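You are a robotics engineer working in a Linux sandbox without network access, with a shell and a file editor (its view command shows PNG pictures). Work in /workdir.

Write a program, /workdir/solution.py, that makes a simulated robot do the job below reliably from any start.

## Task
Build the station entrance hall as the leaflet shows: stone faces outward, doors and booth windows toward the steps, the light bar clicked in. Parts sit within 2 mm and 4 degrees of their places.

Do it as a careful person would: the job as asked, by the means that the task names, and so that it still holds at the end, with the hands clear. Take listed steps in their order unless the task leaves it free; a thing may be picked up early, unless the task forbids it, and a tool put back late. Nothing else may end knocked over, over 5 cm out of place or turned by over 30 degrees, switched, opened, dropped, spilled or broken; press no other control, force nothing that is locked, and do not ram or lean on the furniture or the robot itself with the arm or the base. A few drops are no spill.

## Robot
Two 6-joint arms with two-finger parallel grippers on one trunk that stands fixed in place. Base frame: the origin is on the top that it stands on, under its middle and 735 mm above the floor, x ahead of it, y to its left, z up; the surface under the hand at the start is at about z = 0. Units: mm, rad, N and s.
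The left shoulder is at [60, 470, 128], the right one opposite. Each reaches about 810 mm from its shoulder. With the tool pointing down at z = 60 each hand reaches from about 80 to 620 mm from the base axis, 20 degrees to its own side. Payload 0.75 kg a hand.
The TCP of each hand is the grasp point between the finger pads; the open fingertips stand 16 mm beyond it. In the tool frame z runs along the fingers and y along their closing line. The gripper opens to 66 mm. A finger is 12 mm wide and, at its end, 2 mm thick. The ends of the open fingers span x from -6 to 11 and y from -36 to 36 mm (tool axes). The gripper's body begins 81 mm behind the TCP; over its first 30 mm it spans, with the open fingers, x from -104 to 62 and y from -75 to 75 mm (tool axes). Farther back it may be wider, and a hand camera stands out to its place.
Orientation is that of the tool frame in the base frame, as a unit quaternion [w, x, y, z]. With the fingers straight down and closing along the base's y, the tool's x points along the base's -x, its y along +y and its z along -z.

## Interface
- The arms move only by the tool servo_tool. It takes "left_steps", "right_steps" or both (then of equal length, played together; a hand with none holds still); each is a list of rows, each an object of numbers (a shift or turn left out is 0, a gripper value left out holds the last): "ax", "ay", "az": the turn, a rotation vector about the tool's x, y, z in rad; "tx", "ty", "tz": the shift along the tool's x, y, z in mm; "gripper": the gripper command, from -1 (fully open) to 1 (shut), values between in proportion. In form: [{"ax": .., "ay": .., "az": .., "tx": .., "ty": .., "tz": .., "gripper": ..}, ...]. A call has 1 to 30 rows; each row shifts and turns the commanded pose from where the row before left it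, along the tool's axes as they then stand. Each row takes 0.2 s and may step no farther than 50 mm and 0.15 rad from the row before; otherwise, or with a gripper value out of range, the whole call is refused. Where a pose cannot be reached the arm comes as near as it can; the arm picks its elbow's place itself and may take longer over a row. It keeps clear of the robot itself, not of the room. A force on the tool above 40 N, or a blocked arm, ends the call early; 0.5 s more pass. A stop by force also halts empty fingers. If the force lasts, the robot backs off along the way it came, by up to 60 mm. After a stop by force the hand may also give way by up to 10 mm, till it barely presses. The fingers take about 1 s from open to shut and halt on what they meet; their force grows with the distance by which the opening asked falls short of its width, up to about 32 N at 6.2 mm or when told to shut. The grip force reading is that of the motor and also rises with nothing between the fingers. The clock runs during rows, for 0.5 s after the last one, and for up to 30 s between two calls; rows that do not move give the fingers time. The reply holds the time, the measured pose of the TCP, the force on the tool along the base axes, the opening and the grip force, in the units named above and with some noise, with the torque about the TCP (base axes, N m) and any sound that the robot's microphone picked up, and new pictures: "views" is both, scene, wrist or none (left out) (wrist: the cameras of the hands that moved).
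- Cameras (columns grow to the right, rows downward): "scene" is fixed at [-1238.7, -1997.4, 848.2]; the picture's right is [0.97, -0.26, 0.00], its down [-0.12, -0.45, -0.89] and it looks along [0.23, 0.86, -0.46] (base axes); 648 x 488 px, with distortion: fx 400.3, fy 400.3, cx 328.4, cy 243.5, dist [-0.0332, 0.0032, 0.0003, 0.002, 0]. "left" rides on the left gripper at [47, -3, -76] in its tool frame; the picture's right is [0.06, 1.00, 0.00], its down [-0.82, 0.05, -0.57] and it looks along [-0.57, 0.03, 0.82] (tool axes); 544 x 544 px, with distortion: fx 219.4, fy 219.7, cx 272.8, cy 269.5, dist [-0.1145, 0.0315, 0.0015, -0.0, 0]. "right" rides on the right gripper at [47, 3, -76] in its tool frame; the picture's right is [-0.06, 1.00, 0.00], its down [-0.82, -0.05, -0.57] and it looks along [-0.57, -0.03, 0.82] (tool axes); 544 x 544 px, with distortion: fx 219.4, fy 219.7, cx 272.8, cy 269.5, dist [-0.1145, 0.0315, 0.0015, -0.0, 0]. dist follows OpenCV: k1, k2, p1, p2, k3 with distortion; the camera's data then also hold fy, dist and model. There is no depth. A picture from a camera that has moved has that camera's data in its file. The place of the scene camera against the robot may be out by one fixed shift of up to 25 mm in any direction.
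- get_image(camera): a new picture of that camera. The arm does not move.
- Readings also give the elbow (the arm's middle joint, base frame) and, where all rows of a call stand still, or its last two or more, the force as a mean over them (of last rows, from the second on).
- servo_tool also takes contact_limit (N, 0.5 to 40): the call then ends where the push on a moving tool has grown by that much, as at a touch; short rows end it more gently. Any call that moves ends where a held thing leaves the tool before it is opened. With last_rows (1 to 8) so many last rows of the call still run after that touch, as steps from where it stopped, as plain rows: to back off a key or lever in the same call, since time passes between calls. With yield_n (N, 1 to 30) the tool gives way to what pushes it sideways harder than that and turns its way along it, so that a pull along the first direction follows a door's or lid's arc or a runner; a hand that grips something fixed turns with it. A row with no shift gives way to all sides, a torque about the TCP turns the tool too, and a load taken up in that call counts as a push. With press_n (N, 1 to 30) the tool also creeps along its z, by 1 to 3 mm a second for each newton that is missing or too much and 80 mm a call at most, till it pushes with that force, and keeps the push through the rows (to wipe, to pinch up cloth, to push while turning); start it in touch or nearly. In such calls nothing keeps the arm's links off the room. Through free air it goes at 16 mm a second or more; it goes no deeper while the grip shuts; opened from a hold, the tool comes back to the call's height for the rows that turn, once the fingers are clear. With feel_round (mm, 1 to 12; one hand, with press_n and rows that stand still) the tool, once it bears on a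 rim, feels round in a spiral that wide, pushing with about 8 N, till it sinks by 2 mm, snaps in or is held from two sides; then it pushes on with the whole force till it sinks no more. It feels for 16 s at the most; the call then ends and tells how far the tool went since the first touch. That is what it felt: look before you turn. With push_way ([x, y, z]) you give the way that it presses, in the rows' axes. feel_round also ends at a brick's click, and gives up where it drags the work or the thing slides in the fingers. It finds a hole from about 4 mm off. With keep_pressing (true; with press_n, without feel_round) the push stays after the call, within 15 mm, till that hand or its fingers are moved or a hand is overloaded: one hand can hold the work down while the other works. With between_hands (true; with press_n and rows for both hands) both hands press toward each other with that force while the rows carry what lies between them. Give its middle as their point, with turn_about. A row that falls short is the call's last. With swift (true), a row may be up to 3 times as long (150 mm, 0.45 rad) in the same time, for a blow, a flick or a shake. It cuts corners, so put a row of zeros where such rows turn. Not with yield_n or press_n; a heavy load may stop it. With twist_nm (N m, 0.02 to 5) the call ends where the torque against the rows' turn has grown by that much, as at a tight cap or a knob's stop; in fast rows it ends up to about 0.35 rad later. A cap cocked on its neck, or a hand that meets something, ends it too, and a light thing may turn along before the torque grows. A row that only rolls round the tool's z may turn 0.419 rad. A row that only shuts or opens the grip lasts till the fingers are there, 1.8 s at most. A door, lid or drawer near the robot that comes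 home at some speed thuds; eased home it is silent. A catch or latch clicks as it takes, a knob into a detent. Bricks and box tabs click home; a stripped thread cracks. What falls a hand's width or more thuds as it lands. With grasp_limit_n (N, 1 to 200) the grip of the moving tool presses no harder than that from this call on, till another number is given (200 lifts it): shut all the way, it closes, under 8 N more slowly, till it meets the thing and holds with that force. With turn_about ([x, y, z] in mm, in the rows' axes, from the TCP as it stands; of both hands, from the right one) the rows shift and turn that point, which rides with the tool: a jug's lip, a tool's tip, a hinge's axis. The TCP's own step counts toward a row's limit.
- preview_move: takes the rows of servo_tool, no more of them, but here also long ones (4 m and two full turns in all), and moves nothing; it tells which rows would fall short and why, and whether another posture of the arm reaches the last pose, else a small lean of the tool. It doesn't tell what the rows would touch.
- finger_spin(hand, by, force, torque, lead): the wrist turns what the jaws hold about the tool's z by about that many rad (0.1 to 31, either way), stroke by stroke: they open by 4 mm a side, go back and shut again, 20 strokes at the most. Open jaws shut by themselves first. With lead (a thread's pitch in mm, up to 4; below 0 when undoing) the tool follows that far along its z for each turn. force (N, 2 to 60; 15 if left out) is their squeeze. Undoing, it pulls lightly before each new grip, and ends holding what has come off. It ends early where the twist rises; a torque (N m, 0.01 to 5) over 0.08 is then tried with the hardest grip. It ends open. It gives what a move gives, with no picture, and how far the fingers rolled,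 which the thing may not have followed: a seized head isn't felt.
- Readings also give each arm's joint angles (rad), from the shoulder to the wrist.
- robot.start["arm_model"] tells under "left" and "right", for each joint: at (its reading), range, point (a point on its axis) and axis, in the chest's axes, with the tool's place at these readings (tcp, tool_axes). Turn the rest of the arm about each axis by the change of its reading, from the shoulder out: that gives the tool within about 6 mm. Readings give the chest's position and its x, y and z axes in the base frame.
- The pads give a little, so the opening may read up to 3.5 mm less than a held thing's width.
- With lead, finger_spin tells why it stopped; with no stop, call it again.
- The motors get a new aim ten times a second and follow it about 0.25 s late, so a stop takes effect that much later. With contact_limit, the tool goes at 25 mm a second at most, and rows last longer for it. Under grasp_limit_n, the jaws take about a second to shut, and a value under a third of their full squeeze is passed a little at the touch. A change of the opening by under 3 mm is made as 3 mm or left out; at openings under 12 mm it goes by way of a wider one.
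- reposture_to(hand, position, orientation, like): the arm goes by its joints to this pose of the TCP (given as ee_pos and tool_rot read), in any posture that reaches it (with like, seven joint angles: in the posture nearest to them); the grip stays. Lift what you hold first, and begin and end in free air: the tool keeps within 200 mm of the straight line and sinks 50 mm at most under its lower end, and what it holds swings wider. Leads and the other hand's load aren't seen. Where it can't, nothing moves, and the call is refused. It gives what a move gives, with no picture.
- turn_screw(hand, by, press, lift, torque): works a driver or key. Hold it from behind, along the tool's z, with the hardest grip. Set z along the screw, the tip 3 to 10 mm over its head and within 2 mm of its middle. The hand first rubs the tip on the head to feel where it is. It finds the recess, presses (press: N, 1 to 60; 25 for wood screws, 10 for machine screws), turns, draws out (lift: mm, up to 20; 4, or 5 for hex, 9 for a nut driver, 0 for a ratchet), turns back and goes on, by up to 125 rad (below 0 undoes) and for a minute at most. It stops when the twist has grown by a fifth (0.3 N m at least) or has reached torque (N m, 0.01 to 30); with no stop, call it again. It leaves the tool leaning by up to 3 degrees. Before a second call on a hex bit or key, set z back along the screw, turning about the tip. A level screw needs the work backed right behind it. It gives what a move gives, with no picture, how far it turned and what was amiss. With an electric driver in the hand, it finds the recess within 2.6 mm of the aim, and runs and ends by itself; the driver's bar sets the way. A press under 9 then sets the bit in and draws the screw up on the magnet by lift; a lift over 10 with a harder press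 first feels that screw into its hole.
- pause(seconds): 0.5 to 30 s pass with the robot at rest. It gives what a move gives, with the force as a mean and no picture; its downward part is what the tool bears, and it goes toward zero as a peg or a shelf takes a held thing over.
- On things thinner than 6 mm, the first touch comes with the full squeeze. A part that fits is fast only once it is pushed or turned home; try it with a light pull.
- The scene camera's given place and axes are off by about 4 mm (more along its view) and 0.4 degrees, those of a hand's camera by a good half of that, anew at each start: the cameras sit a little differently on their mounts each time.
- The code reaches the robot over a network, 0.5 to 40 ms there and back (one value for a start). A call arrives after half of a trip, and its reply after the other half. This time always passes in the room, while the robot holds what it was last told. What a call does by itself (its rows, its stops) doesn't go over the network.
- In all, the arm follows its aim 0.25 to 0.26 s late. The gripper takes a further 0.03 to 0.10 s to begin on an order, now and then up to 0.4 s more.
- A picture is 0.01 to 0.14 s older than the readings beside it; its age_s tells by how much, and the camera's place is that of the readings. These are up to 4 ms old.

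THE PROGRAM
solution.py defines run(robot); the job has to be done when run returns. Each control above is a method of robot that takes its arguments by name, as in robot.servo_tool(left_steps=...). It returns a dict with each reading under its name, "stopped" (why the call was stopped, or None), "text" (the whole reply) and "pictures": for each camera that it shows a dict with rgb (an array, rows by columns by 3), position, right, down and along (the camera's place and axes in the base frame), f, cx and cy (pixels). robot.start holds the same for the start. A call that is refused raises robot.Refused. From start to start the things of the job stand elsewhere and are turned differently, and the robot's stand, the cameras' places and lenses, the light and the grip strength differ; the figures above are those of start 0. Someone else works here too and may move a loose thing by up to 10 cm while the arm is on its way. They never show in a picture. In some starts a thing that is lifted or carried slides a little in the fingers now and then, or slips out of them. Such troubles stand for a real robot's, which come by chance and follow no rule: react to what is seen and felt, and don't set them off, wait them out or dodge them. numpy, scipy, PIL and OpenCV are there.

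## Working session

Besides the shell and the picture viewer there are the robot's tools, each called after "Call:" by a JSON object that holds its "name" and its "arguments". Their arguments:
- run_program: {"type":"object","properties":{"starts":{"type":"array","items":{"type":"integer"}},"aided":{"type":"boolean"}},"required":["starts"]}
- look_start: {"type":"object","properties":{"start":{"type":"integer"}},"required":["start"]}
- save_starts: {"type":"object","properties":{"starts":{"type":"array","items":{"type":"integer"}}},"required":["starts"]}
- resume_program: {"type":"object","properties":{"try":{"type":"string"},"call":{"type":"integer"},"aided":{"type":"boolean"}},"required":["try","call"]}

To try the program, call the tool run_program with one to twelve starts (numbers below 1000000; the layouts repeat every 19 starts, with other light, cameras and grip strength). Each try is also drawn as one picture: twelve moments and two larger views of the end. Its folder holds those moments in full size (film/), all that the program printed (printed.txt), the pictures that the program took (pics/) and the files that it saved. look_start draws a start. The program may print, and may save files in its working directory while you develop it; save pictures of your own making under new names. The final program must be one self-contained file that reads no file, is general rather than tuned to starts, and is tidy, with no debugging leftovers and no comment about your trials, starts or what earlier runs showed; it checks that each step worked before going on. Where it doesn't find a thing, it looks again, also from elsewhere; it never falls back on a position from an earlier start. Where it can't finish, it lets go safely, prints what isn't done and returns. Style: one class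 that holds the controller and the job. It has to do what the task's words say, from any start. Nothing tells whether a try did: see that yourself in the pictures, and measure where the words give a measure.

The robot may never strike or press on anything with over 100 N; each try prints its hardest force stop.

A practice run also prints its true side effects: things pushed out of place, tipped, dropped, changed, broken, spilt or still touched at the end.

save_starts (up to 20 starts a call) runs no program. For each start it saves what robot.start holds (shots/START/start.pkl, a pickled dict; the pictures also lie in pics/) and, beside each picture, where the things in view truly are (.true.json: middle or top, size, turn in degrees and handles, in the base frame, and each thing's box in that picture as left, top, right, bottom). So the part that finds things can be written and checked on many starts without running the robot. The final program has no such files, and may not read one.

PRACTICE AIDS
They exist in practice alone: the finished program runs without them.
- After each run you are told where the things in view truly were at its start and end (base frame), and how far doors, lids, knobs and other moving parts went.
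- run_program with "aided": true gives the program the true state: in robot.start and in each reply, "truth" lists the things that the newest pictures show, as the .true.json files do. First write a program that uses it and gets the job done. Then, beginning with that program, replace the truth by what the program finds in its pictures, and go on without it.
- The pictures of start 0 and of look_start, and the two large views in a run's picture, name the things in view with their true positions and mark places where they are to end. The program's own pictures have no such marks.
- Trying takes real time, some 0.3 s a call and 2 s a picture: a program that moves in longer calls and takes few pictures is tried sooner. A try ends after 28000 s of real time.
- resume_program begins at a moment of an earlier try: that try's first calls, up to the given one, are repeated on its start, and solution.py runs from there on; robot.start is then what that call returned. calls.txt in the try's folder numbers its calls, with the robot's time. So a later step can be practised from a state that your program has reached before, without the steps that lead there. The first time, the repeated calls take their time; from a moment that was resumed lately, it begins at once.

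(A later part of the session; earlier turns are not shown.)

```bash
cd /workdir && ls -la . src dev tmp | head -150 && wc -l src/*.py dev/*.py
```

```text
.:
total 48
drwxr-xr-x  9 agent agent 4096 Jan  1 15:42 .
drwxr-xr-x 22 root  root  4096 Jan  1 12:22 ..
drwxr-xr-x  3 agent agent 4096 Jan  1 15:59 dev
drwxr-xr-x  2 agent agent 4096 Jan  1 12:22 pics
drwxr-xr-x 35 agent agent 4096 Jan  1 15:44 runs
drwxr-xr-x 21 agent agent 4096 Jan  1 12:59 shots
-rw-r--r--  1 agent agent 1654 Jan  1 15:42 solution.py
drwxr-xr-x  2 agent agent 4096 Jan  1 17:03 src
drwxr-xr-x  3 agent agent 4096 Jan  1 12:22 start0
drwxr-xr-x  2 agent agent 4096 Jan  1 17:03 tmp

dev:
total 52
drwxr-xr-x 3 agent agent 4096 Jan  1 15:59 .
drwxr-xr-x 9 agent agent 4096 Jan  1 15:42 ..
drwxr-xr-x 2 agent agent 4096 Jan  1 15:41 __pycache__
-rw-r--r-- 1 agent agent  422 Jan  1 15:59 data.py
-rw-r--r-- 1 agent agent 3017 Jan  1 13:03 ex.py
-rw-r--r-- 1 agent agent 1703 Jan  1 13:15 geo.py
-rw-r--r-- 1 agent agent 1238 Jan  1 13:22 kin.py
-rw-r--r-- 1 agent agent 6986 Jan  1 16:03 lab.py
-rw-r--r-- 1 agent agent 1584 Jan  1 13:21 parts.py
-rw-r--r-- 1 agent agent 6908 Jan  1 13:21 shapes.py
-rw-r--r-- 1 agent agent 1654 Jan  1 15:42 survey_probe.py

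src:
total 104
drwxr-xr-x 2 agent agent  4096 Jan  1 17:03 .
drwxr-xr-x 9 agent agent  4096 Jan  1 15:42 ..
-rw-r--r-- 1 agent agent  4687 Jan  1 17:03 a_geometry.py
-rw-r--r-- 1 agent agent  6919 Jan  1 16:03 b_shapes.py
-rw-r--r-- 1 agent agent  6521 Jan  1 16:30 c_parts.py
-rw-r--r-- 1 agent agent  3530 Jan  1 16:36 c_steps.py
-rw-r--r-- 1 agent agent  6757 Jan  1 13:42 d_vision.py
-rw-r--r-- 1 agent agent  7145 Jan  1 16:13 d_vision2.py
-rw-r--r-- 1 agent agent  9345 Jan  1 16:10 e_control.py
-rw-r--r-- 1 agent agent  4965 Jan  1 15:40 f_plan.py
-rw-r--r-- 1 agent agent  7645 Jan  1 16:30 g_find.py
-rw-r--r-- 1 agent agent  5621 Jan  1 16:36 h_survey.py
-rw-r--r-- 1 agent agent 11031 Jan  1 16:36 i_handle.py
-rw-r--r-- 1 agent agent  2298 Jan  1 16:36 j_job.py

tmp:
total 272624
drwxr-xr-x 2 agent agent      4096 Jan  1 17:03 .
drwxr-xr-x 9 agent agent      4096 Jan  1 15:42 ..
-rw-r--r-- 1 agent agent  43797776 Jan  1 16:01 F.npy
-rw-r--r-- 1 agent agent      1652 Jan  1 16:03 a.txt
-rw-r--r-- 1 agent agent      1632 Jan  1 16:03 b.txt
-rw-r--r-- 1 agent agent      2330 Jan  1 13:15 ba.py
-rw-r--r-- 1 agent agent      2394 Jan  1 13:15 ba2.py
-rw-r--r-- 1 agent agent     72548 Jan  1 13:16 ba_004_start6.pkl
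-rw-r--r-- 1 agent agent     64403 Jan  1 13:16 ba_005_start0.pkl
-rw-r--r-- 1 agent agent      1000 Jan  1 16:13 bfit.py
-rw-r--r-- 1 agent agent      1422 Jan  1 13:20 bias.py
-rw-r--r-- 1 agent agent      1375 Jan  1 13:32 bl.py
-rw-r--r-- 1 agent agent      1699 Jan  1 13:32 cal.py
-rw-r--r-- 1 agent agent       915 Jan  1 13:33 cal2.py
-rw-r--r-- 1 agent agent      1669 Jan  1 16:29 cfit.py
-rw-r--r-- 1 agent agent 218988368 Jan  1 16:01 colours.npy
-rw-r--r-- 1 agent agent      1263 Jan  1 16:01 cs.py
-rw-r--r-- 1 agent agent     31566 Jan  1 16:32 d.txt
-rw-r--r-- 1 agent agent     11695 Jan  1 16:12 d3.txt
-rw-r--r-- 1 agent agent      8091 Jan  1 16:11 d8.txt
-rw-r--r-- 1 agent agent     13779 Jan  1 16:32 dA.txt
-rw-r--r-- 1 agent agent     17787 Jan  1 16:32 dB.txt
-rw-r--r-- 1 agent agent       193 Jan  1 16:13 dall.sh
-rw-r--r-- 1 agent agent      2885 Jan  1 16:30 det.py
-rw-r--r-- 1 agent agent      1046 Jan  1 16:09 faces.py
-rw-r--r-- 1 agent agent       804 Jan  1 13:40 fing.py
-rw-r--r-- 1 agent agent     67170 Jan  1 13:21 fitall.pkl
-rw-r--r-- 1 agent agent      5545 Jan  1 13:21 fitall.py
-rw-r--r-- 1 agent agent      2003 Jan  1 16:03 gt.py
-rw-r--r-- 1 agent agent       731 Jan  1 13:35 hand.py
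-rw-r--r-- 1 agent agent       703 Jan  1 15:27 ins.py
-rw-r--r-- 1 agent agent      1335 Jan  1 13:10 kin0.py
-rw-r--r-- 1 agent agent       773 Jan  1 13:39 kp.py
-rw-r--r-- 1 agent agent       540 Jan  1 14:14 lg.py
-rw-r--r-- 1 agent agent     19067 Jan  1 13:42 lib.py
-rw-r--r-- 1 agent agent      1798 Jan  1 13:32 loc6.py
-rw-r--r-- 1 agent agent     23933 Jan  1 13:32 loc_006_start10.pkl
-rw-r--r-- 1 agent agent     23933 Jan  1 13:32 loc_006_start18.pkl
-rw-r--r-- 1 agent agent   1357593 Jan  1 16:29 m.png
-rw-r--r-- 1 agent agent   2499209 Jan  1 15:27 m1.png
-rw-r--r-- 1 agent agent   3979185 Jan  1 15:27 m2.png
-rw-r--r-- 1 agent agent       768 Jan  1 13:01 mont.py
-rw-r--r-- 1 agent agent       513 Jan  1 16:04 odd.py
-rw-r--r-- 1 agent agent      1058 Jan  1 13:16 or1.py
-rw-r--r-- 1 agent agent      1080 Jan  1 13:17 or2.py
-rw-r--r-- 1 agent agent      1394 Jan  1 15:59 ortho.py
-rw-r--r-- 1 agent agent       827 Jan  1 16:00 ov.py
-rw-r--r-- 1 agent agent       439 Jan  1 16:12 ovl.py
-rw-r--r-- 1 agent agent      1106 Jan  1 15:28 p_bar.pkl
-rw-r--r-- 1 agent agent    364201 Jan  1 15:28 p_bar.png
-rw-r--r-- 1 agent agent      1270 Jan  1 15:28 p_booth.pkl
-rw-r--r-- 1 agent agent    285972 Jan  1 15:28 p_booth.png
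-rw-r--r-- 1 agent agent      1106 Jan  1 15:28 p_column.pkl
-rw-r--r-- 1 agent agent    377248 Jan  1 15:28 p_column.png
-rw-r--r-- 1 agent agent       942 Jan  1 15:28 p_dome.pkl
-rw-r--r-- 1 agent agent    143131 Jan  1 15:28 p_dome.png
-rw-r--r-- 1 agent agent      1270 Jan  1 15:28 p_door.pkl
-rw-r--r-- 1 agent agent   1184434 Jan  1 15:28 p_door.png
-rw-r--r-- 1 agent agent      1270 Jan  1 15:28 p_frame.pkl
-rw-r--r-- 1 agent agent   1570698 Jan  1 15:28 p_frame.png
-rw-r--r-- 1 agent agent      1106 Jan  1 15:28 p_roof.pkl
-rw-r--r-- 1 agent agent   1086724 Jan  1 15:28 p_roof.png
-rw-r--r-- 1 agent agent      1270 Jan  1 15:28 p_side.pkl
-rw-r--r-- 1 agent agent    620422 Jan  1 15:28 p_side.png
-rw-r--r-- 1 agent agent      1106 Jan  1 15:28 p_turret.pkl
-rw-r--r-- 1 agent agent    311738 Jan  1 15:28 p_turret.png
-rw-r--r-- 1 agent agent      1270 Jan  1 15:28 p_window.pkl
-rw-r--r-- 1 agent agent   1207543 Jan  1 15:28 p_window.png
-rw-r--r-- 1 agent agent      6589 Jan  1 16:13 pfit.py
-rw-r--r-- 1 agent agent       538 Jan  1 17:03 pl.py
-rw-r--r-- 1 agent agent       863 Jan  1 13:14 show.py
-rw-r--r-- 1 agent agent    462883 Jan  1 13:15 tracks_004_start6.pkl
-rw-r--r-- 1 agent agent    279657 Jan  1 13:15 tracks_005_start0.pkl
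-rw-r--r-- 1 agent agent     49121 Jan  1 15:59 truth.pkl
  138 src/a_geometry.py
  142 src/b_shapes.py
  115 src/c_parts.py
   65 src/c_steps.py
  131 src/d_vision.py
  146 src/d_vision2.py
  188 src/e_control.py
   89 src/f_plan.py
  140 src/g_find.py
  117 src/h_survey.py
  207 src/i_handle.py
   56 src/j_job.py
    9 dev/data.py
   52 dev/ex.py
   32 dev/geo.py
   20 dev/kin.py
   99 dev/lab.py
   19 dev/parts.py
  110 dev/shapes.py
   25 dev/survey_probe.py
 1900 total
```

```bash
cd /workdir && cat src/a_geometry.py src/b_shapes.py src/c_parts.py src/c_steps.py
```

```text
"""Builds the model station entrance hall with two soft arms and their hand cameras.

The parts are known by their shapes and are found by fitting these shapes to the
pictures. The base plate anchors the frame in which the arms are calibrated.
"""
from itertools import islice, product
from types import SimpleNamespace as Record

import cv2
import numpy as np
from scipy.spatial import ConvexHull
from scipy.spatial.transform import Rotation

# ------------------------------------------------------------------ geometry

DEG = np.pi / 180
X, Y, Z = np.eye(3)


def frame(p=(0, 0, 0), R=np.eye(3)):
    T = np.eye(4)
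    T[:3, :3], T[:3, 3] = R, p
    return T


def inverse(T):
    return frame(-T[:3, 3] @ T[:3, :3], T[:3, :3].T)


def carry(T, points):
    return np.asarray(points) @ T[:3, :3].T + T[:3, 3]


def skew(v):
    return np.array([[0, -v[2], v[1]], [v[2], 0, -v[0]], [-v[1], v[0], 0]])


def spin(v):
    """The rotation matrix of a rotation vector."""
    angle = np.sqrt(np.dot(v, v)) + 1e-12
    K = skew(v) / angle
    return np.eye(3) + np.sin(angle) * K + (1 - np.cos(angle)) * K @ K


def nudge(T, x):
    """T shifted by x[:3] and turned about its own origin by x[3:], in world axes."""
    return frame(T[:3, 3] + x[:3], spin(x[3:]) @ T[:3, :3])


def offset(A, B):
    """The nudge that takes B to A."""
    return np.r_[A[:3, 3] - B[:3, 3], Rotation.from_matrix(A[:3, :3] @ B[:3, :3].T).as_rotvec()]


def shifted(T, v):
    return frame(T[:3, 3] + v, T[:3, :3])


def upright(x, y, z, yaw=0):
    return frame((x, y, z), spin(Z * yaw))


def heading(T):
    return np.arctan2(T[1, 0], T[0, 0])


def nearness(points, places):
    """Each point's distance from the nearest of the places, as seen from above."""
    gaps = np.asarray(points)[..., None, :2] - np.reshape(places, (-1, 3))[:, :2]
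    return np.linalg.norm(gaps, axis=-1).min(-1, initial=np.inf)


def tightness(mm, degrees):
    """The information matrix of a pose that is known to within these spreads."""
    return np.diag(np.r_[np.ones(3) / mm, np.ones(3) / degrees / DEG] ** 2)


def downward(yaw, pitch=0):
    """A tool that points down, its camera on the side opposite to yaw, leaning toward yaw."""
    return spin(Z * yaw) @ spin(-Y * pitch) @ np.diag([-1.0, 1, -1])


# ---------------------------------------------------------------- kinematics

HANDS = ('right', 'left')
SHOULDER = {'left': np.array([60, 470, 128.0]), 'right': np.array([60, -470, 128.0])}
JOINT_SIGNS = {'left': np.array([-1, 1, 1, -1, 1, -1]), 'right': np.ones(6)}
UPPER_ARM, FOREARM, HAND = np.array([59.75, 0, 300.03]), 300.0, 199.73
JOINT_LOW = np.array([-2.6, -1.2, 0.36, -2.9, 0.2, -3.0])
JOINT_HIGH = np.array([2.6, 1.2, 2.9, 2.9, 2.15, 3.0])
LINK_WEIGHTS = (7.8, 8.8, 8.8)
FRICTION_MIDDLE = np.array([0, -0.35, 0.25, 0, 0, 0]) * DEG
FRICTION_BAND = np.array([0.28, 0.65, 0.5, 0.25, 0.25, 0.3]) * DEG


def chain(hand, q):
    """The tool's pose, and a point on and the direction of each joint's axis."""
    R1 = spin(Z * q[0])
    R2 = R1 @ spin(Y * q[1])
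    R3 = R2 @ spin(Y * q[2])
    R4 = R3 @ spin(Z * q[3])
    R6 = R4 @ spin(Y * q[4]) @ spin(Z * q[5])
    shoulder = SHOULDER[hand]
    elbow = shoulder + R2 @ UPPER_ARM
    wrist = elbow + R3[:, 2] * FOREARM
    return (frame(wrist + R6[:, 2] * HAND, R6),
            np.array([shoulder, shoulder, elbow, wrist, wrist, wrist]),
            np.array([Z, R1[:, 1], R1[:, 1], R3[:, 2], R4[:, 1], R6[:, 2]]))


def jacobian(points, axes, at):
    return np.vstack([np.cross(axes, at - points).T, axes.T])


def joints_of(hand, T):
    """The elbow-up joint angles of a tool pose, or None beyond the arm's length."""
    w = T[:3, 3] - HAND * T[:3, 2] - SHOULDER[hand]
    upper, crook = np.linalg.norm(UPPER_ARM), np.arctan2(UPPER_ARM[0], UPPER_ARM[2])
    c = (w @ w - upper ** 2 - FOREARM ** 2) / (2 * upper * FOREARM)
    if abs(c) > 1:
        return None
    bend = np.arccos(c)
    q1 = np.arctan2(w[1], w[0])
    q2 = (np.arctan2(np.hypot(w[0], w[1]), w[2]) - crook
          - np.arctan2(FOREARM * np.sin(bend), upper + FOREARM * c))
    M = (spin(Z * q1) @ spin(Y * (q2 + bend + crook))).T @ T[:3, :3]
    return np.array([q1, q2, bend + crook, np.arctan2(M[1, 2], M[0, 2]),
                     np.arccos(np.clip(M[2, 2], -1, 1)), np.arctan2(M[2, 1], -M[2, 0])])


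def gravity_torques(hand, q):
    T, points, axes = chain(hand, q)
    centres = ((points[1] + points[2]) / 2, (points[2] + points[3]) / 2, points[3] + T[:3, 2] * 100)
    levers = np.cross(Z, axes)
    return sum(weight / 1000 * ((points - centre) * levers).sum(1) * (np.arange(6) <= last)
                for weight, centre, last in zip(LINK_WEIGHTS, centres, (1, 2, 5)))


# -------------------------------------------------------------------- shapes

(ANY, HIDDEN, MAT, TABLE, PLY, PAVING, PIT, STONE, WHITE, CREAM, SAND, SLATE, BROWN, GREEN, TEAL,
 GLASS, LED, ORANGE, DARK, RED) = range(20)
COLOURS = np.array([
    (0, 0, 0), (0, 0, 0), (70, 100, 90), (183, 176, 144), (165, 150, 112), (166, 175, 172),
    (90, 96, 96), (175, 184, 166), (192, 202, 190), (222, 228, 204), (218, 220, 166),
    (98, 112, 116), (105, 76, 58), (85, 132, 96), (85, 150, 136), (48, 58, 60), (239, 239, 228),
    (185, 150, 108), (58, 63, 67), (120, 52, 30)], float)


def box(xs, ys, zs, stuff):
    return np.array(list(product(xs, ys, zs)), float), stuff


def block(w, d, z0, z1, stuff, x=0, y=0):
    return box((x - w / 2, x + w / 2), (y - d / 2, y + d / 2), (z0, z1), stuff)


def lathe(rings, stuff, n=16):
    a = (np.arange(n) + 0.5) * 2 * np.pi / n
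    return np.vstack([np.c_[r * np.cos(a), r * np.sin(a), np.full(n, z)] for r, z in rings]), stuff


def slab(w, d, z0, z1, stuff, holes):
    """A plate with holes (w, d, x, y), cut into boxes."""
    ys = sorted({-d / 2, d / 2} | {y + s * hd / 2 for _, hd, _, y in holes for s in (-1, 1)})
    boxes = []
    for y0, y1 in zip(ys, ys[1:]):
        cuts = [x + s * hw / 2 for hw, hd, x, y in holes for s in (-1, 1)
                if abs((y0 + y1) / 2 - y) < hd / 2]
        xs = [-w / 2] + sorted(cuts) + [w / 2]
        boxes += [box(span, (y0, y1), (z0, z1), stuff) for span in zip(xs[::2], xs[1::2])]
    return boxes


def shape(solids, step=2.5):
    """A union of convex solids, with points along the edges that lie in the open."""
    planes, starts, stuffs, rows = [], [], [], []
    for corners, stuff in solids:
        hull = ConvexHull(corners)
        faces, face_of = np.unique(hull.equations.round(5), axis=0, return_inverse=True)
        starts.append(len(planes))
        planes += list(faces)
        stuffs += [stuff] * len(faces)
        for i, k in product(range(len(face_of)), range(3)):
            j = hull.neighbors[i, k]
            if i < j and face_of[i] != face_of[j]:
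                a, b = corners[np.delete(hull.simplices[i], k)]
                length = np.linalg.norm(b - a)
                n = max(1, int(length / step))
                rows += [np.r_[a + t * (b - a), (b - a) / length, faces[face_of[i], :3],
                               faces[face_of[j], :3]] for t in (np.arange(n) + 0.5) / n]
    corners = np.vstack([c for c, _ in solids])
    s = Record(planes=np.array(planes, np.float32), starts=np.array(starts), stuffs=np.array(stuffs),
               owner=np.repeat(np.arange(len(starts)), np.diff(np.r_[starts, len(planes)])),
               corners=corners, low=corners.min(0), high=corners.max(0))
    s.middle = (s.low + s.high) / 2
    p, along, n1, n2 = np.split(np.array(rows), 4, 1)
    free = (gap(s, p + 0.15 * (n1 - 0.6 * n2)) > 0) | (gap(s, p + 0.15 * (n2 - 0.6 * n1)) > 0)
    s.points, s.along, s.n1, s.n2 = p[free], along[free], n1[free], n2[free]
    s.box = box(*zip(s.low, s.high), ANY)[0]
    return s


def skin(s, step):
    """Points on a grid over the shape's surface, with their normals, stuffs and areas."""
    rows = []
    for axis, sign in product(range(3), (-1, 1)):
        counts = np.ceil((s.high - s.low) / step).astype(int)
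        counts[axis] = 1
        cell = (s.high - s.low) / counts
        aims = s.low + (np.indices(counts).reshape(3, -1).T + 0.5) * cell
        origin = s.middle + np.eye(3)[axis] * sign * 20000
        rays = (aims - origin) / np.linalg.norm(aims - origin, axis=1, keepdims=True)
        reach, who, stuff, normal = cast([body(s, np.eye(4))], origin, rays)
        k = (who == 0) & (np.abs(normal).argmax(1) == axis)
        area = np.prod(cell) / cell[axis] / np.abs(normal[k, axis])
        rows.append(np.c_[origin + rays[k] * reach[k, None], normal[k], stuff[k], area])
    rows = np.vstack(rows)
    return Record(points=rows[:, :3], normals=rows[:, 3:6], stuffs=rows[:, 6].astype(int), areas=rows[:, 7])


def probes_of(s, step):
    """Points on the shape's faces and edges, about step apart, to test it against others."""
    points = np.vstack([s.corners, s.points, skin(s, step).points])
    return points[np.unique((points / step * 1.3).round(), axis=0, return_index=True)[1]]


def gap(s, points):
    """A lower bound of each point's distance from the shape; below 0 inside it."""
    heights = points.astype(np.float32) @ s.planes[:, :3].T + s.planes[:, 3]
    return np.maximum.reduceat(heights, s.starts, 1).min(1)


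def clearance(clouds, obstacles, cap=30.0):
    """For each cloud of points its least gap from the obstacles, up to cap."""
    least, low, high = np.full(len(clouds), cap), clouds.min(1), clouds.max(1)
    for thing in obstacles:
        s, corners = thing.shape, carry(thing.T, thing.shape.box)
        rows = np.flatnonzero(np.maximum(corners.min(0) - high, low - corners.max(0)).max(1) < least)
        local = carry(inverse(thing.T), clouds[rows])
        r, k = np.nonzero(np.maximum(s.low - local, local - s.high).max(2) < least[rows, None])
        np.minimum.at(least, rows[r], gap(s, local[r, k]))
    return least


def cast(bodies, origin, rays):
    """For each unit ray the distance, index, stuff and normal of the body that it meets."""
    n = len(rays)
    reach, who, stuff, normal = np.full(n, np.inf), np.full(n, -1), np.zeros(n, int), np.zeros((n, 3))
    for i, body in enumerate(bodies):
        s, R = body.shape, body.T[:3, :3]
        o, d = (origin - body.T[:3, 3]) @ R, rays @ R + 1e-9
        a, b = (s.low - o) / d, (s.high - o) / d
        near, far = np.minimum(a, b).max(1), np.maximum(a, b).min(1)
        hits = np.flatnonzero((near <= far) & (far > 0) & (near < reach))
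        batch = 1000000 // len(s.planes)
        for k in (hits[j:j + batch] for j in range(0, len(hits), batch)):
            slope = d[k].astype(np.float32) @ s.planes[:, :3].T + 1e-12
            t = -(s.planes[:, :3] @ o + s.planes[:, 3]).astype(np.float32) / slope
            enter = np.where(slope < 0, t, -np.inf)
            inward = np.maximum.reduceat(enter, s.starts, 1)
            outward = np.minimum.reduceat(np.where(slope > 0, t, np.inf), s.starts, 1)
            inward[(inward > outward) | (inward <= 0)] = np.inf
            face = np.where(s.owner == inward.argmin(1)[:, None], enter, -np.inf).argmax(1)
            nearer = inward.min(1) < reach[k]
            k, face = k[nearer], face[nearer]
            reach[k], who[k], stuff[k] = inward.min(1)[nearer], i, s.stuffs[face]
            normal[k] = s.planes[face, :3] @ R.T
    return reach, who, stuff, normal


def shade(stuff, normal):
    return COLOURS[stuff] * (0.55 + 0.45 * np.clip(normal[:, 2], -0.4, 1))[:, None]


def body(form, T, info=None, **more):
    """A shape in the world; with info, a fit may move it about the pose that it has now."""
    return Record(shape=form, T=T, prior=T, info=info, **more)


# ------------------------------------------------------------ kit and hands
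# A part's frame: origin in the middle of its foot, x along it, front toward -y.

MAT_TOP, PLATE_TOP, SOCKET_DEPTH, PLAY = 9.0, 21.0, 5.0, 0.4
COLUMN_XS = [(k - 2.5) * 32.12 for k in range(6)]
SOCKETS = ([(174, 14, 0, 50.1), (174, 14, 0, -14.2), (30, 18, 0, 30)]
           + [(12, 46, s * 80.3, 18) for s in (-1, 1)] + [(36, 14, s * 44.1, 18) for s in (-1, 1)]
           + [(16, 16, x, -48.3) for x in COLUMN_XS])


def prism(outline, ys, stuff):
    return np.array([(x, y, z) for y in ys for x, z in outline], float), stuff


def taper(sections, stuff):
    return np.array([(x, y, z) for z, xs, ys in sections for x in xs for y in ys], float), stuff


def turned(solid, R):
    return solid[0] @ R.T, solid[1]


def wall(length, depth, bays, doors=()):
    """A wall on a plinth, with two rows of windows and a cornice in front."""
    solids = [block(length, depth, 0, 9, STONE), block(length, 6, 9, 100, STONE),
              block(length, 1, 96, 100, STONE, y=-3.4)]
    for bay in bays:
        solids += [block(16.3, 6.2, 48, 84.5, GLASS, x=bay * 30.6),
                   block(16.3, 6.2, *((9, 37, RED) if bay in doors else (17, 37, GLASS)), x=bay * 30.6)]
    piers = [block(14, 14, 9, 100, STONE, x=s * (length / 2 - 7)) for s in (-1, 1)]
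    return solids + piers * (len(bays) > 1)


def dials(radius, proud, stuff):
    ring = [(radius * np.cos(a), 21 + radius * np.sin(a)) for a in np.arange(12) * np.pi / 6]
    dial = prism(ring, (-12 - proud, 12 + proud), stuff)
    return [dial, turned(dial, spin(Z * np.pi / 2))]


def part(name, solids, turns=1, shaded=None):
    """A shape that can be searched for. It looks the same in so many turns about its z.

    Its edges at the height shaded lie in its own shadow and don't show.
    """
    s = shape(solids)
    size = s.high - s.low
    s.name, s.turns = name, turns
    s.skin = skin(s, np.sqrt(size @ np.roll(size, 1) / 130))
    s.probes = probes_of(s, 6)
    shown = s.points[:, 2] != shaded
    s.points, s.along, s.n1, s.n2 = s.points[shown], s.along[shown], s.n1[shown], s.n2[shown]
    return s


PLATE = part('base plate', slab(189, 127, -SOCKET_DEPTH, 0, PAVING,
                                [(w + 2 * PLAY, d + 2 * PLAY, x, y) for w, d, x, y in SOCKETS])
             + [block(189, 127, MAT_TOP - PLATE_TOP, -SOCKET_DEPTH, PIT)])
COLUMN = part('column', [block(16, 16, 0, 11, SAND), lathe([(6.3, 11), (5.6, 94)], SAND),
                         lathe([(5.6, 94), (7.7, 97)], SAND, 8), block(16, 16, 97, 100, SAND),
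                         lathe([(2.2, 100), (2.2, 103), (1.1, 106)], SAND, 8)], 4)
WINDOW_WALL = part('window wall', wall(174, 14, range(-2, 3)), shaded=9)
DOOR_WALL = part('door wall', wall(174, 14, range(-2, 3), (-1, 0, 1)), shaded=9)
SIDE_WALL = part('side wall', wall(46, 12, [0]), shaded=9)
FRAME = part('ceiling frame', slab(187, 125, 17.3, 22.3, WHITE, [(180, 118, 0, 0)])
             + slab(181, 120, 0, 17.3, WHITE, [(148, 50, 0, 19), (148, 16, 0, -30)])
             + [block(14, d, 3, top, WHITE, x, 19 + y) for x in (-67, 67)
                for d, top, y in ((14.5, 6, 0), (2.5, 11.5, -8.5), (2.5, 11.5, 8.5))])
ROOF = part('roof', [prism(((-89.5, 0), (89.5, 0), (-89.5, 5.4), (89.5, 5.4), (0, 29.4)), (-58.5, 58.5), SLATE),
                     block(32, 32, 20, 38, STONE)] + slab(32, 32, 38, 44, STONE, [(25, 25, 0, 0)]), 2)
TURRET = part('turret', [block(24, 24, 0, 33.5, STONE), block(28, 28, 33.5, 36.3, WHITE),
                         lathe([(4, 36.3), (4, 42.5), (2.5, 44)], STONE, 8)]
              + dials(8.7, 0.2, DARK) + dials(7.5, 0.4, LED), 4)
DOME = part('dome', [lathe([(12, 0), (12, 10.5), (11.3, 14.7), (9.2, 18.4), (6, 21.2), (2, 22.7)], TEAL),
                     lathe([(1.5, 22.7), (0.3, 30)], TEAL, 6), lathe([(4.5, -0.1), (4.5, 1)], DARK, 8)], 16)
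BOOTH = part('booth', [block(30, 18, 0, 33.5, GREEN), block(32, 20, 33.5, 36, WHITE)]
             + [block(10.3, 1, 17.6, 31.6, SAND, x=s * 7.3, y=-8.7) for s in (-1, 1)])
BENCH = part('bench', [block(36, 14, 0, 6, PAVING), block(36, 13, 6, 9.5, BROWN),
                       block(36, 3, 9.5, 17, BROWN)], 2)
BAR = part('light bar', [block(147, 13, 0, 7, PIT), block(147, 13, 7, 7.5, LED)]
           + [block(3.7, 3.7, 7, 7.7, ORANGE, x=(k - 3.5) * 17.2) for k in range(8)], 2)

# The work board in the plate's frame: mat, steps and battens, racks, and the leaflet that leans behind.
RACKS = ([(174, 14, -235, y) for y in (53, -2)] + [(46, 12, x, -57) for x in (-285, -185)]
         + [(16, 16, -135 - 40 * k, -117) for k in range(6)])
MAT_BOARD = shape([block(760, 520, -PLATE_TOP, -13, PLY, y=98), block(752, 512, -13, -12, MAT, y=98)], 20)
BOARD = [MAT_BOARD,
         shape([taper([(-12, (-72, 72), (-81, -63.5)), (-2, (-72, 72), (-66, -63.5))], PAVING)]
               + [block(114, 8, -12.5, -8, ORANGE, y=y) for y in (-86, 68)]
               + [block(8, 73, -12.5, -8, ORANGE, x, -9) for x in (-99, 99)], 20),
         shape([block(w + 10, d + 10, -12.5, -8, ORANGE, x, y) for w, d, x, y in RACKS], 20),
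         shape([taper([(-12, (-212, 212), (160, 310)), (252, (-212, 212), (306, 310))], ANY)], 20)]
ROOM = ([shape([box((-60, 900), (-1200, 1200), (-20, 0), TABLE)], 500),
         shape([lathe([(54, 0), (54, 40), (40, 90)], ANY), lathe([(32, 90), (32, 900)], ANY, 8)], 50)]
        + [shape([(lathe(rings, DARK, 8)[0] + (*SHOULDER[hand][:2], 0), DARK) for rings in (
            [(111, 0), (111, 20)], [(76, 20), (76, 75)], [(60, 75), (60, 170)])], 50) for hand in HANDS])

FINGERS = [shape([taper([(z, xs, np.multiply(ys, side)) for z, xs, ys in (
    (16.5, (-3.5, 8.5), (0, 2.5)), (-10, (-12, 16), (0, 11)), (-40, (-23, 26), (3, 28)),
    (-80, (-28, 30), (5, 31)))], HIDDEN)], 4) for side in (-1, 1)]
PALM = shape([box((-28, 28), (-75, 75), (-115, -72), HIDDEN),
              box((-104, -28), (-22, 22), (-130, -81), HIDDEN),
              box((28, 66), (-24, 24), (-115, -68), HIDDEN),
              box((-35, 35), (-35, 35), (-225, -115), HIDDEN)], 8)
LOWER_ARM = shape([box((-35, 35), (-35, 35), (-FOREARM - 30, 25), HIDDEN)], 15)
for limb, spacing in ((FINGERS[0], 5), (FINGERS[1], 5), (PALM, 11), (LOWER_ARM, 25)):
    limb.probes = probes_of(limb, spacing)


def hand_bodies(T, opening):
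    return [body(PALM, T)] + [body(finger, T @ frame(Y * side * opening / 2))
                              for finger, side in zip(FINGERS, (-1, 1))]


def cloud(bodies):
    return np.vstack([carry(b.T, b.shape.probes) for b in bodies])


# ----------------------------------------------------------- grips and steps

FINGER_GAP, HOVER = 6.0, 40.0
PAD = np.mgrid[-3:8.1:1.5, 0:1, 3.5:16:1.5].reshape(3, -1).T
DIAGONALS = ((X + Y) / np.sqrt(2), (X - Y) / np.sqrt(2))
# Where a part may be pinched: point, closing axes, width, the tips' reach past the point, cost.
PINCHES = {
    'bench': [((0, 0, 10), [X], 36, 3.5, 0), ((0, 0, 5), [Y], 14, 2, 4)],
    'booth': [((0, 0, 30), [X], 32, 6, 0), ((0, 0, 30), [Y], 20, 6, 0.5),
              ((0, 0, 16), [X], 30, 5, 2), ((0, 0, 16), [Y], 18, 5, 2)],
    'window wall': [((0, 0, 92), [Y], 7, 8, 0)],
    'door wall': [((0, 0, 92), [Y], 7, 8, 0)],
    'side wall': [((0, 0, 92), [Y], 7, 8, 0), ((0, 0, 70), [X], 46, 3, 4)],
    'column': [((0, 0, 97), [X, Y], 16, 6, 0), ((0, 0, 65), [X, Y], 12, 6, 4)],
    'ceiling frame': [((0, -14, 12), [Y], 16, 6, 0)],
    'light bar': [((0, 0, 5), [Y], 13, 3, 0)],
    'roof': [((0, 0, 38), [X, Y], 32, 6, 0)],
    'turret': [((0, 0, 30), [X, Y], 28, 6, 0), ((0, 0, 17), [X, Y], 24, 6, 0.5)],
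    'dome': [((0, 0, 8), [X, Y, *DIAGONALS], 24, 4, 0)]}


def grips_of(form):
    """The ways to hold a part, the handiest first; hold is the part's pose in the tool's frame."""
    grips = []
    for point, axes, width, reach, cost in PINCHES[form.name]:
        opening = min(width + 2 * FINGER_GAP, 66)
        palm, *fingers = (cloud([b]) for b in hand_bodies(frame(), opening))
        pads = np.vstack([PAD + Y * side * (width / 2 - 1.5) for side in (-1, 1)])
        for axis, pitch, side, less in product(axes, np.arange(-180, 180, 10) * DEG, (1, -1), (0, 2.5, 5)):
            along = -spin(axis * pitch) @ Z
            R = np.c_[np.cross(side * axis, along), side * axis, along]
            G = frame(point - R @ (2.5, 0, 16 - reach + less), R)
            touch = (gap(form, carry(G, pads)) < 0).sum()
            if touch >= 12 and gap(form, carry(G, palm)).min() > 6 and gap(form, carry(G, np.vstack(fingers))).min() > 2:
                grips.append(Record(hold=inverse(G), point=np.array(point), axis=side * axis, width=width,
                                    opening=opening, cost=cost + 3 * min(abs(pitch), 1) ** 2 + 0.6 * less))
    return sorted(grips, key=lambda grip: grip.cost)


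def step(form, base, x, y, z, yaw=0, depth=SOCKET_DEPTH):
    """A part's place on the part below it; it enters its seat by depth."""
    return Record(form=form, base=base, place=upright(x, y, z, yaw * DEG), depth=depth)


STEPS = ([step(BENCH, PLATE, x, 18, -5) for x in (44.1, -44.1)]
         + [step(BOOTH, PLATE, 0, 30, -5), step(WINDOW_WALL, PLATE, 0, 50.1, -5, 180),
            step(SIDE_WALL, PLATE, -80.3, 18, -5, -90), step(SIDE_WALL, PLATE, 80.3, 18, -5, 90),
            step(DOOR_WALL, PLATE, 0, -14.2, -5)]
         + [step(COLUMN, PLATE, x, -48.3, -5) for x in COLUMN_XS[::-1]]
         + [step(FRAME, PLATE, 0, 0, 95, depth=6), step(BAR, FRAME, 0, 19, 6, depth=11.3),
            step(ROOF, FRAME, 0, 0, 17.3), step(TURRET, ROOF, 0, 0, 38, depth=6),
            step(DOME, TURRET, 0, 0, 36.3, depth=7.7)])


def turns_of(form, T):
    return [T @ upright(0, 0, 0, 2 * np.pi * k / form.turns) for k in range(form.turns)]


def misfit(form, T, goal):
    """How far a part's foot is beside its goal at most, how far above it, and its tilt in degrees."""
    foot = form.box[::2] * (1, 1, 0) * (form is not DOME)
    way = carry(T, foot) - carry(goal, foot)
    return np.abs(way @ goal[:3, :2]).max(), way[:, 2].max(), np.arccos(min(T[:3, 2] @ goal[:3, 2], 1)) / DEG
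```

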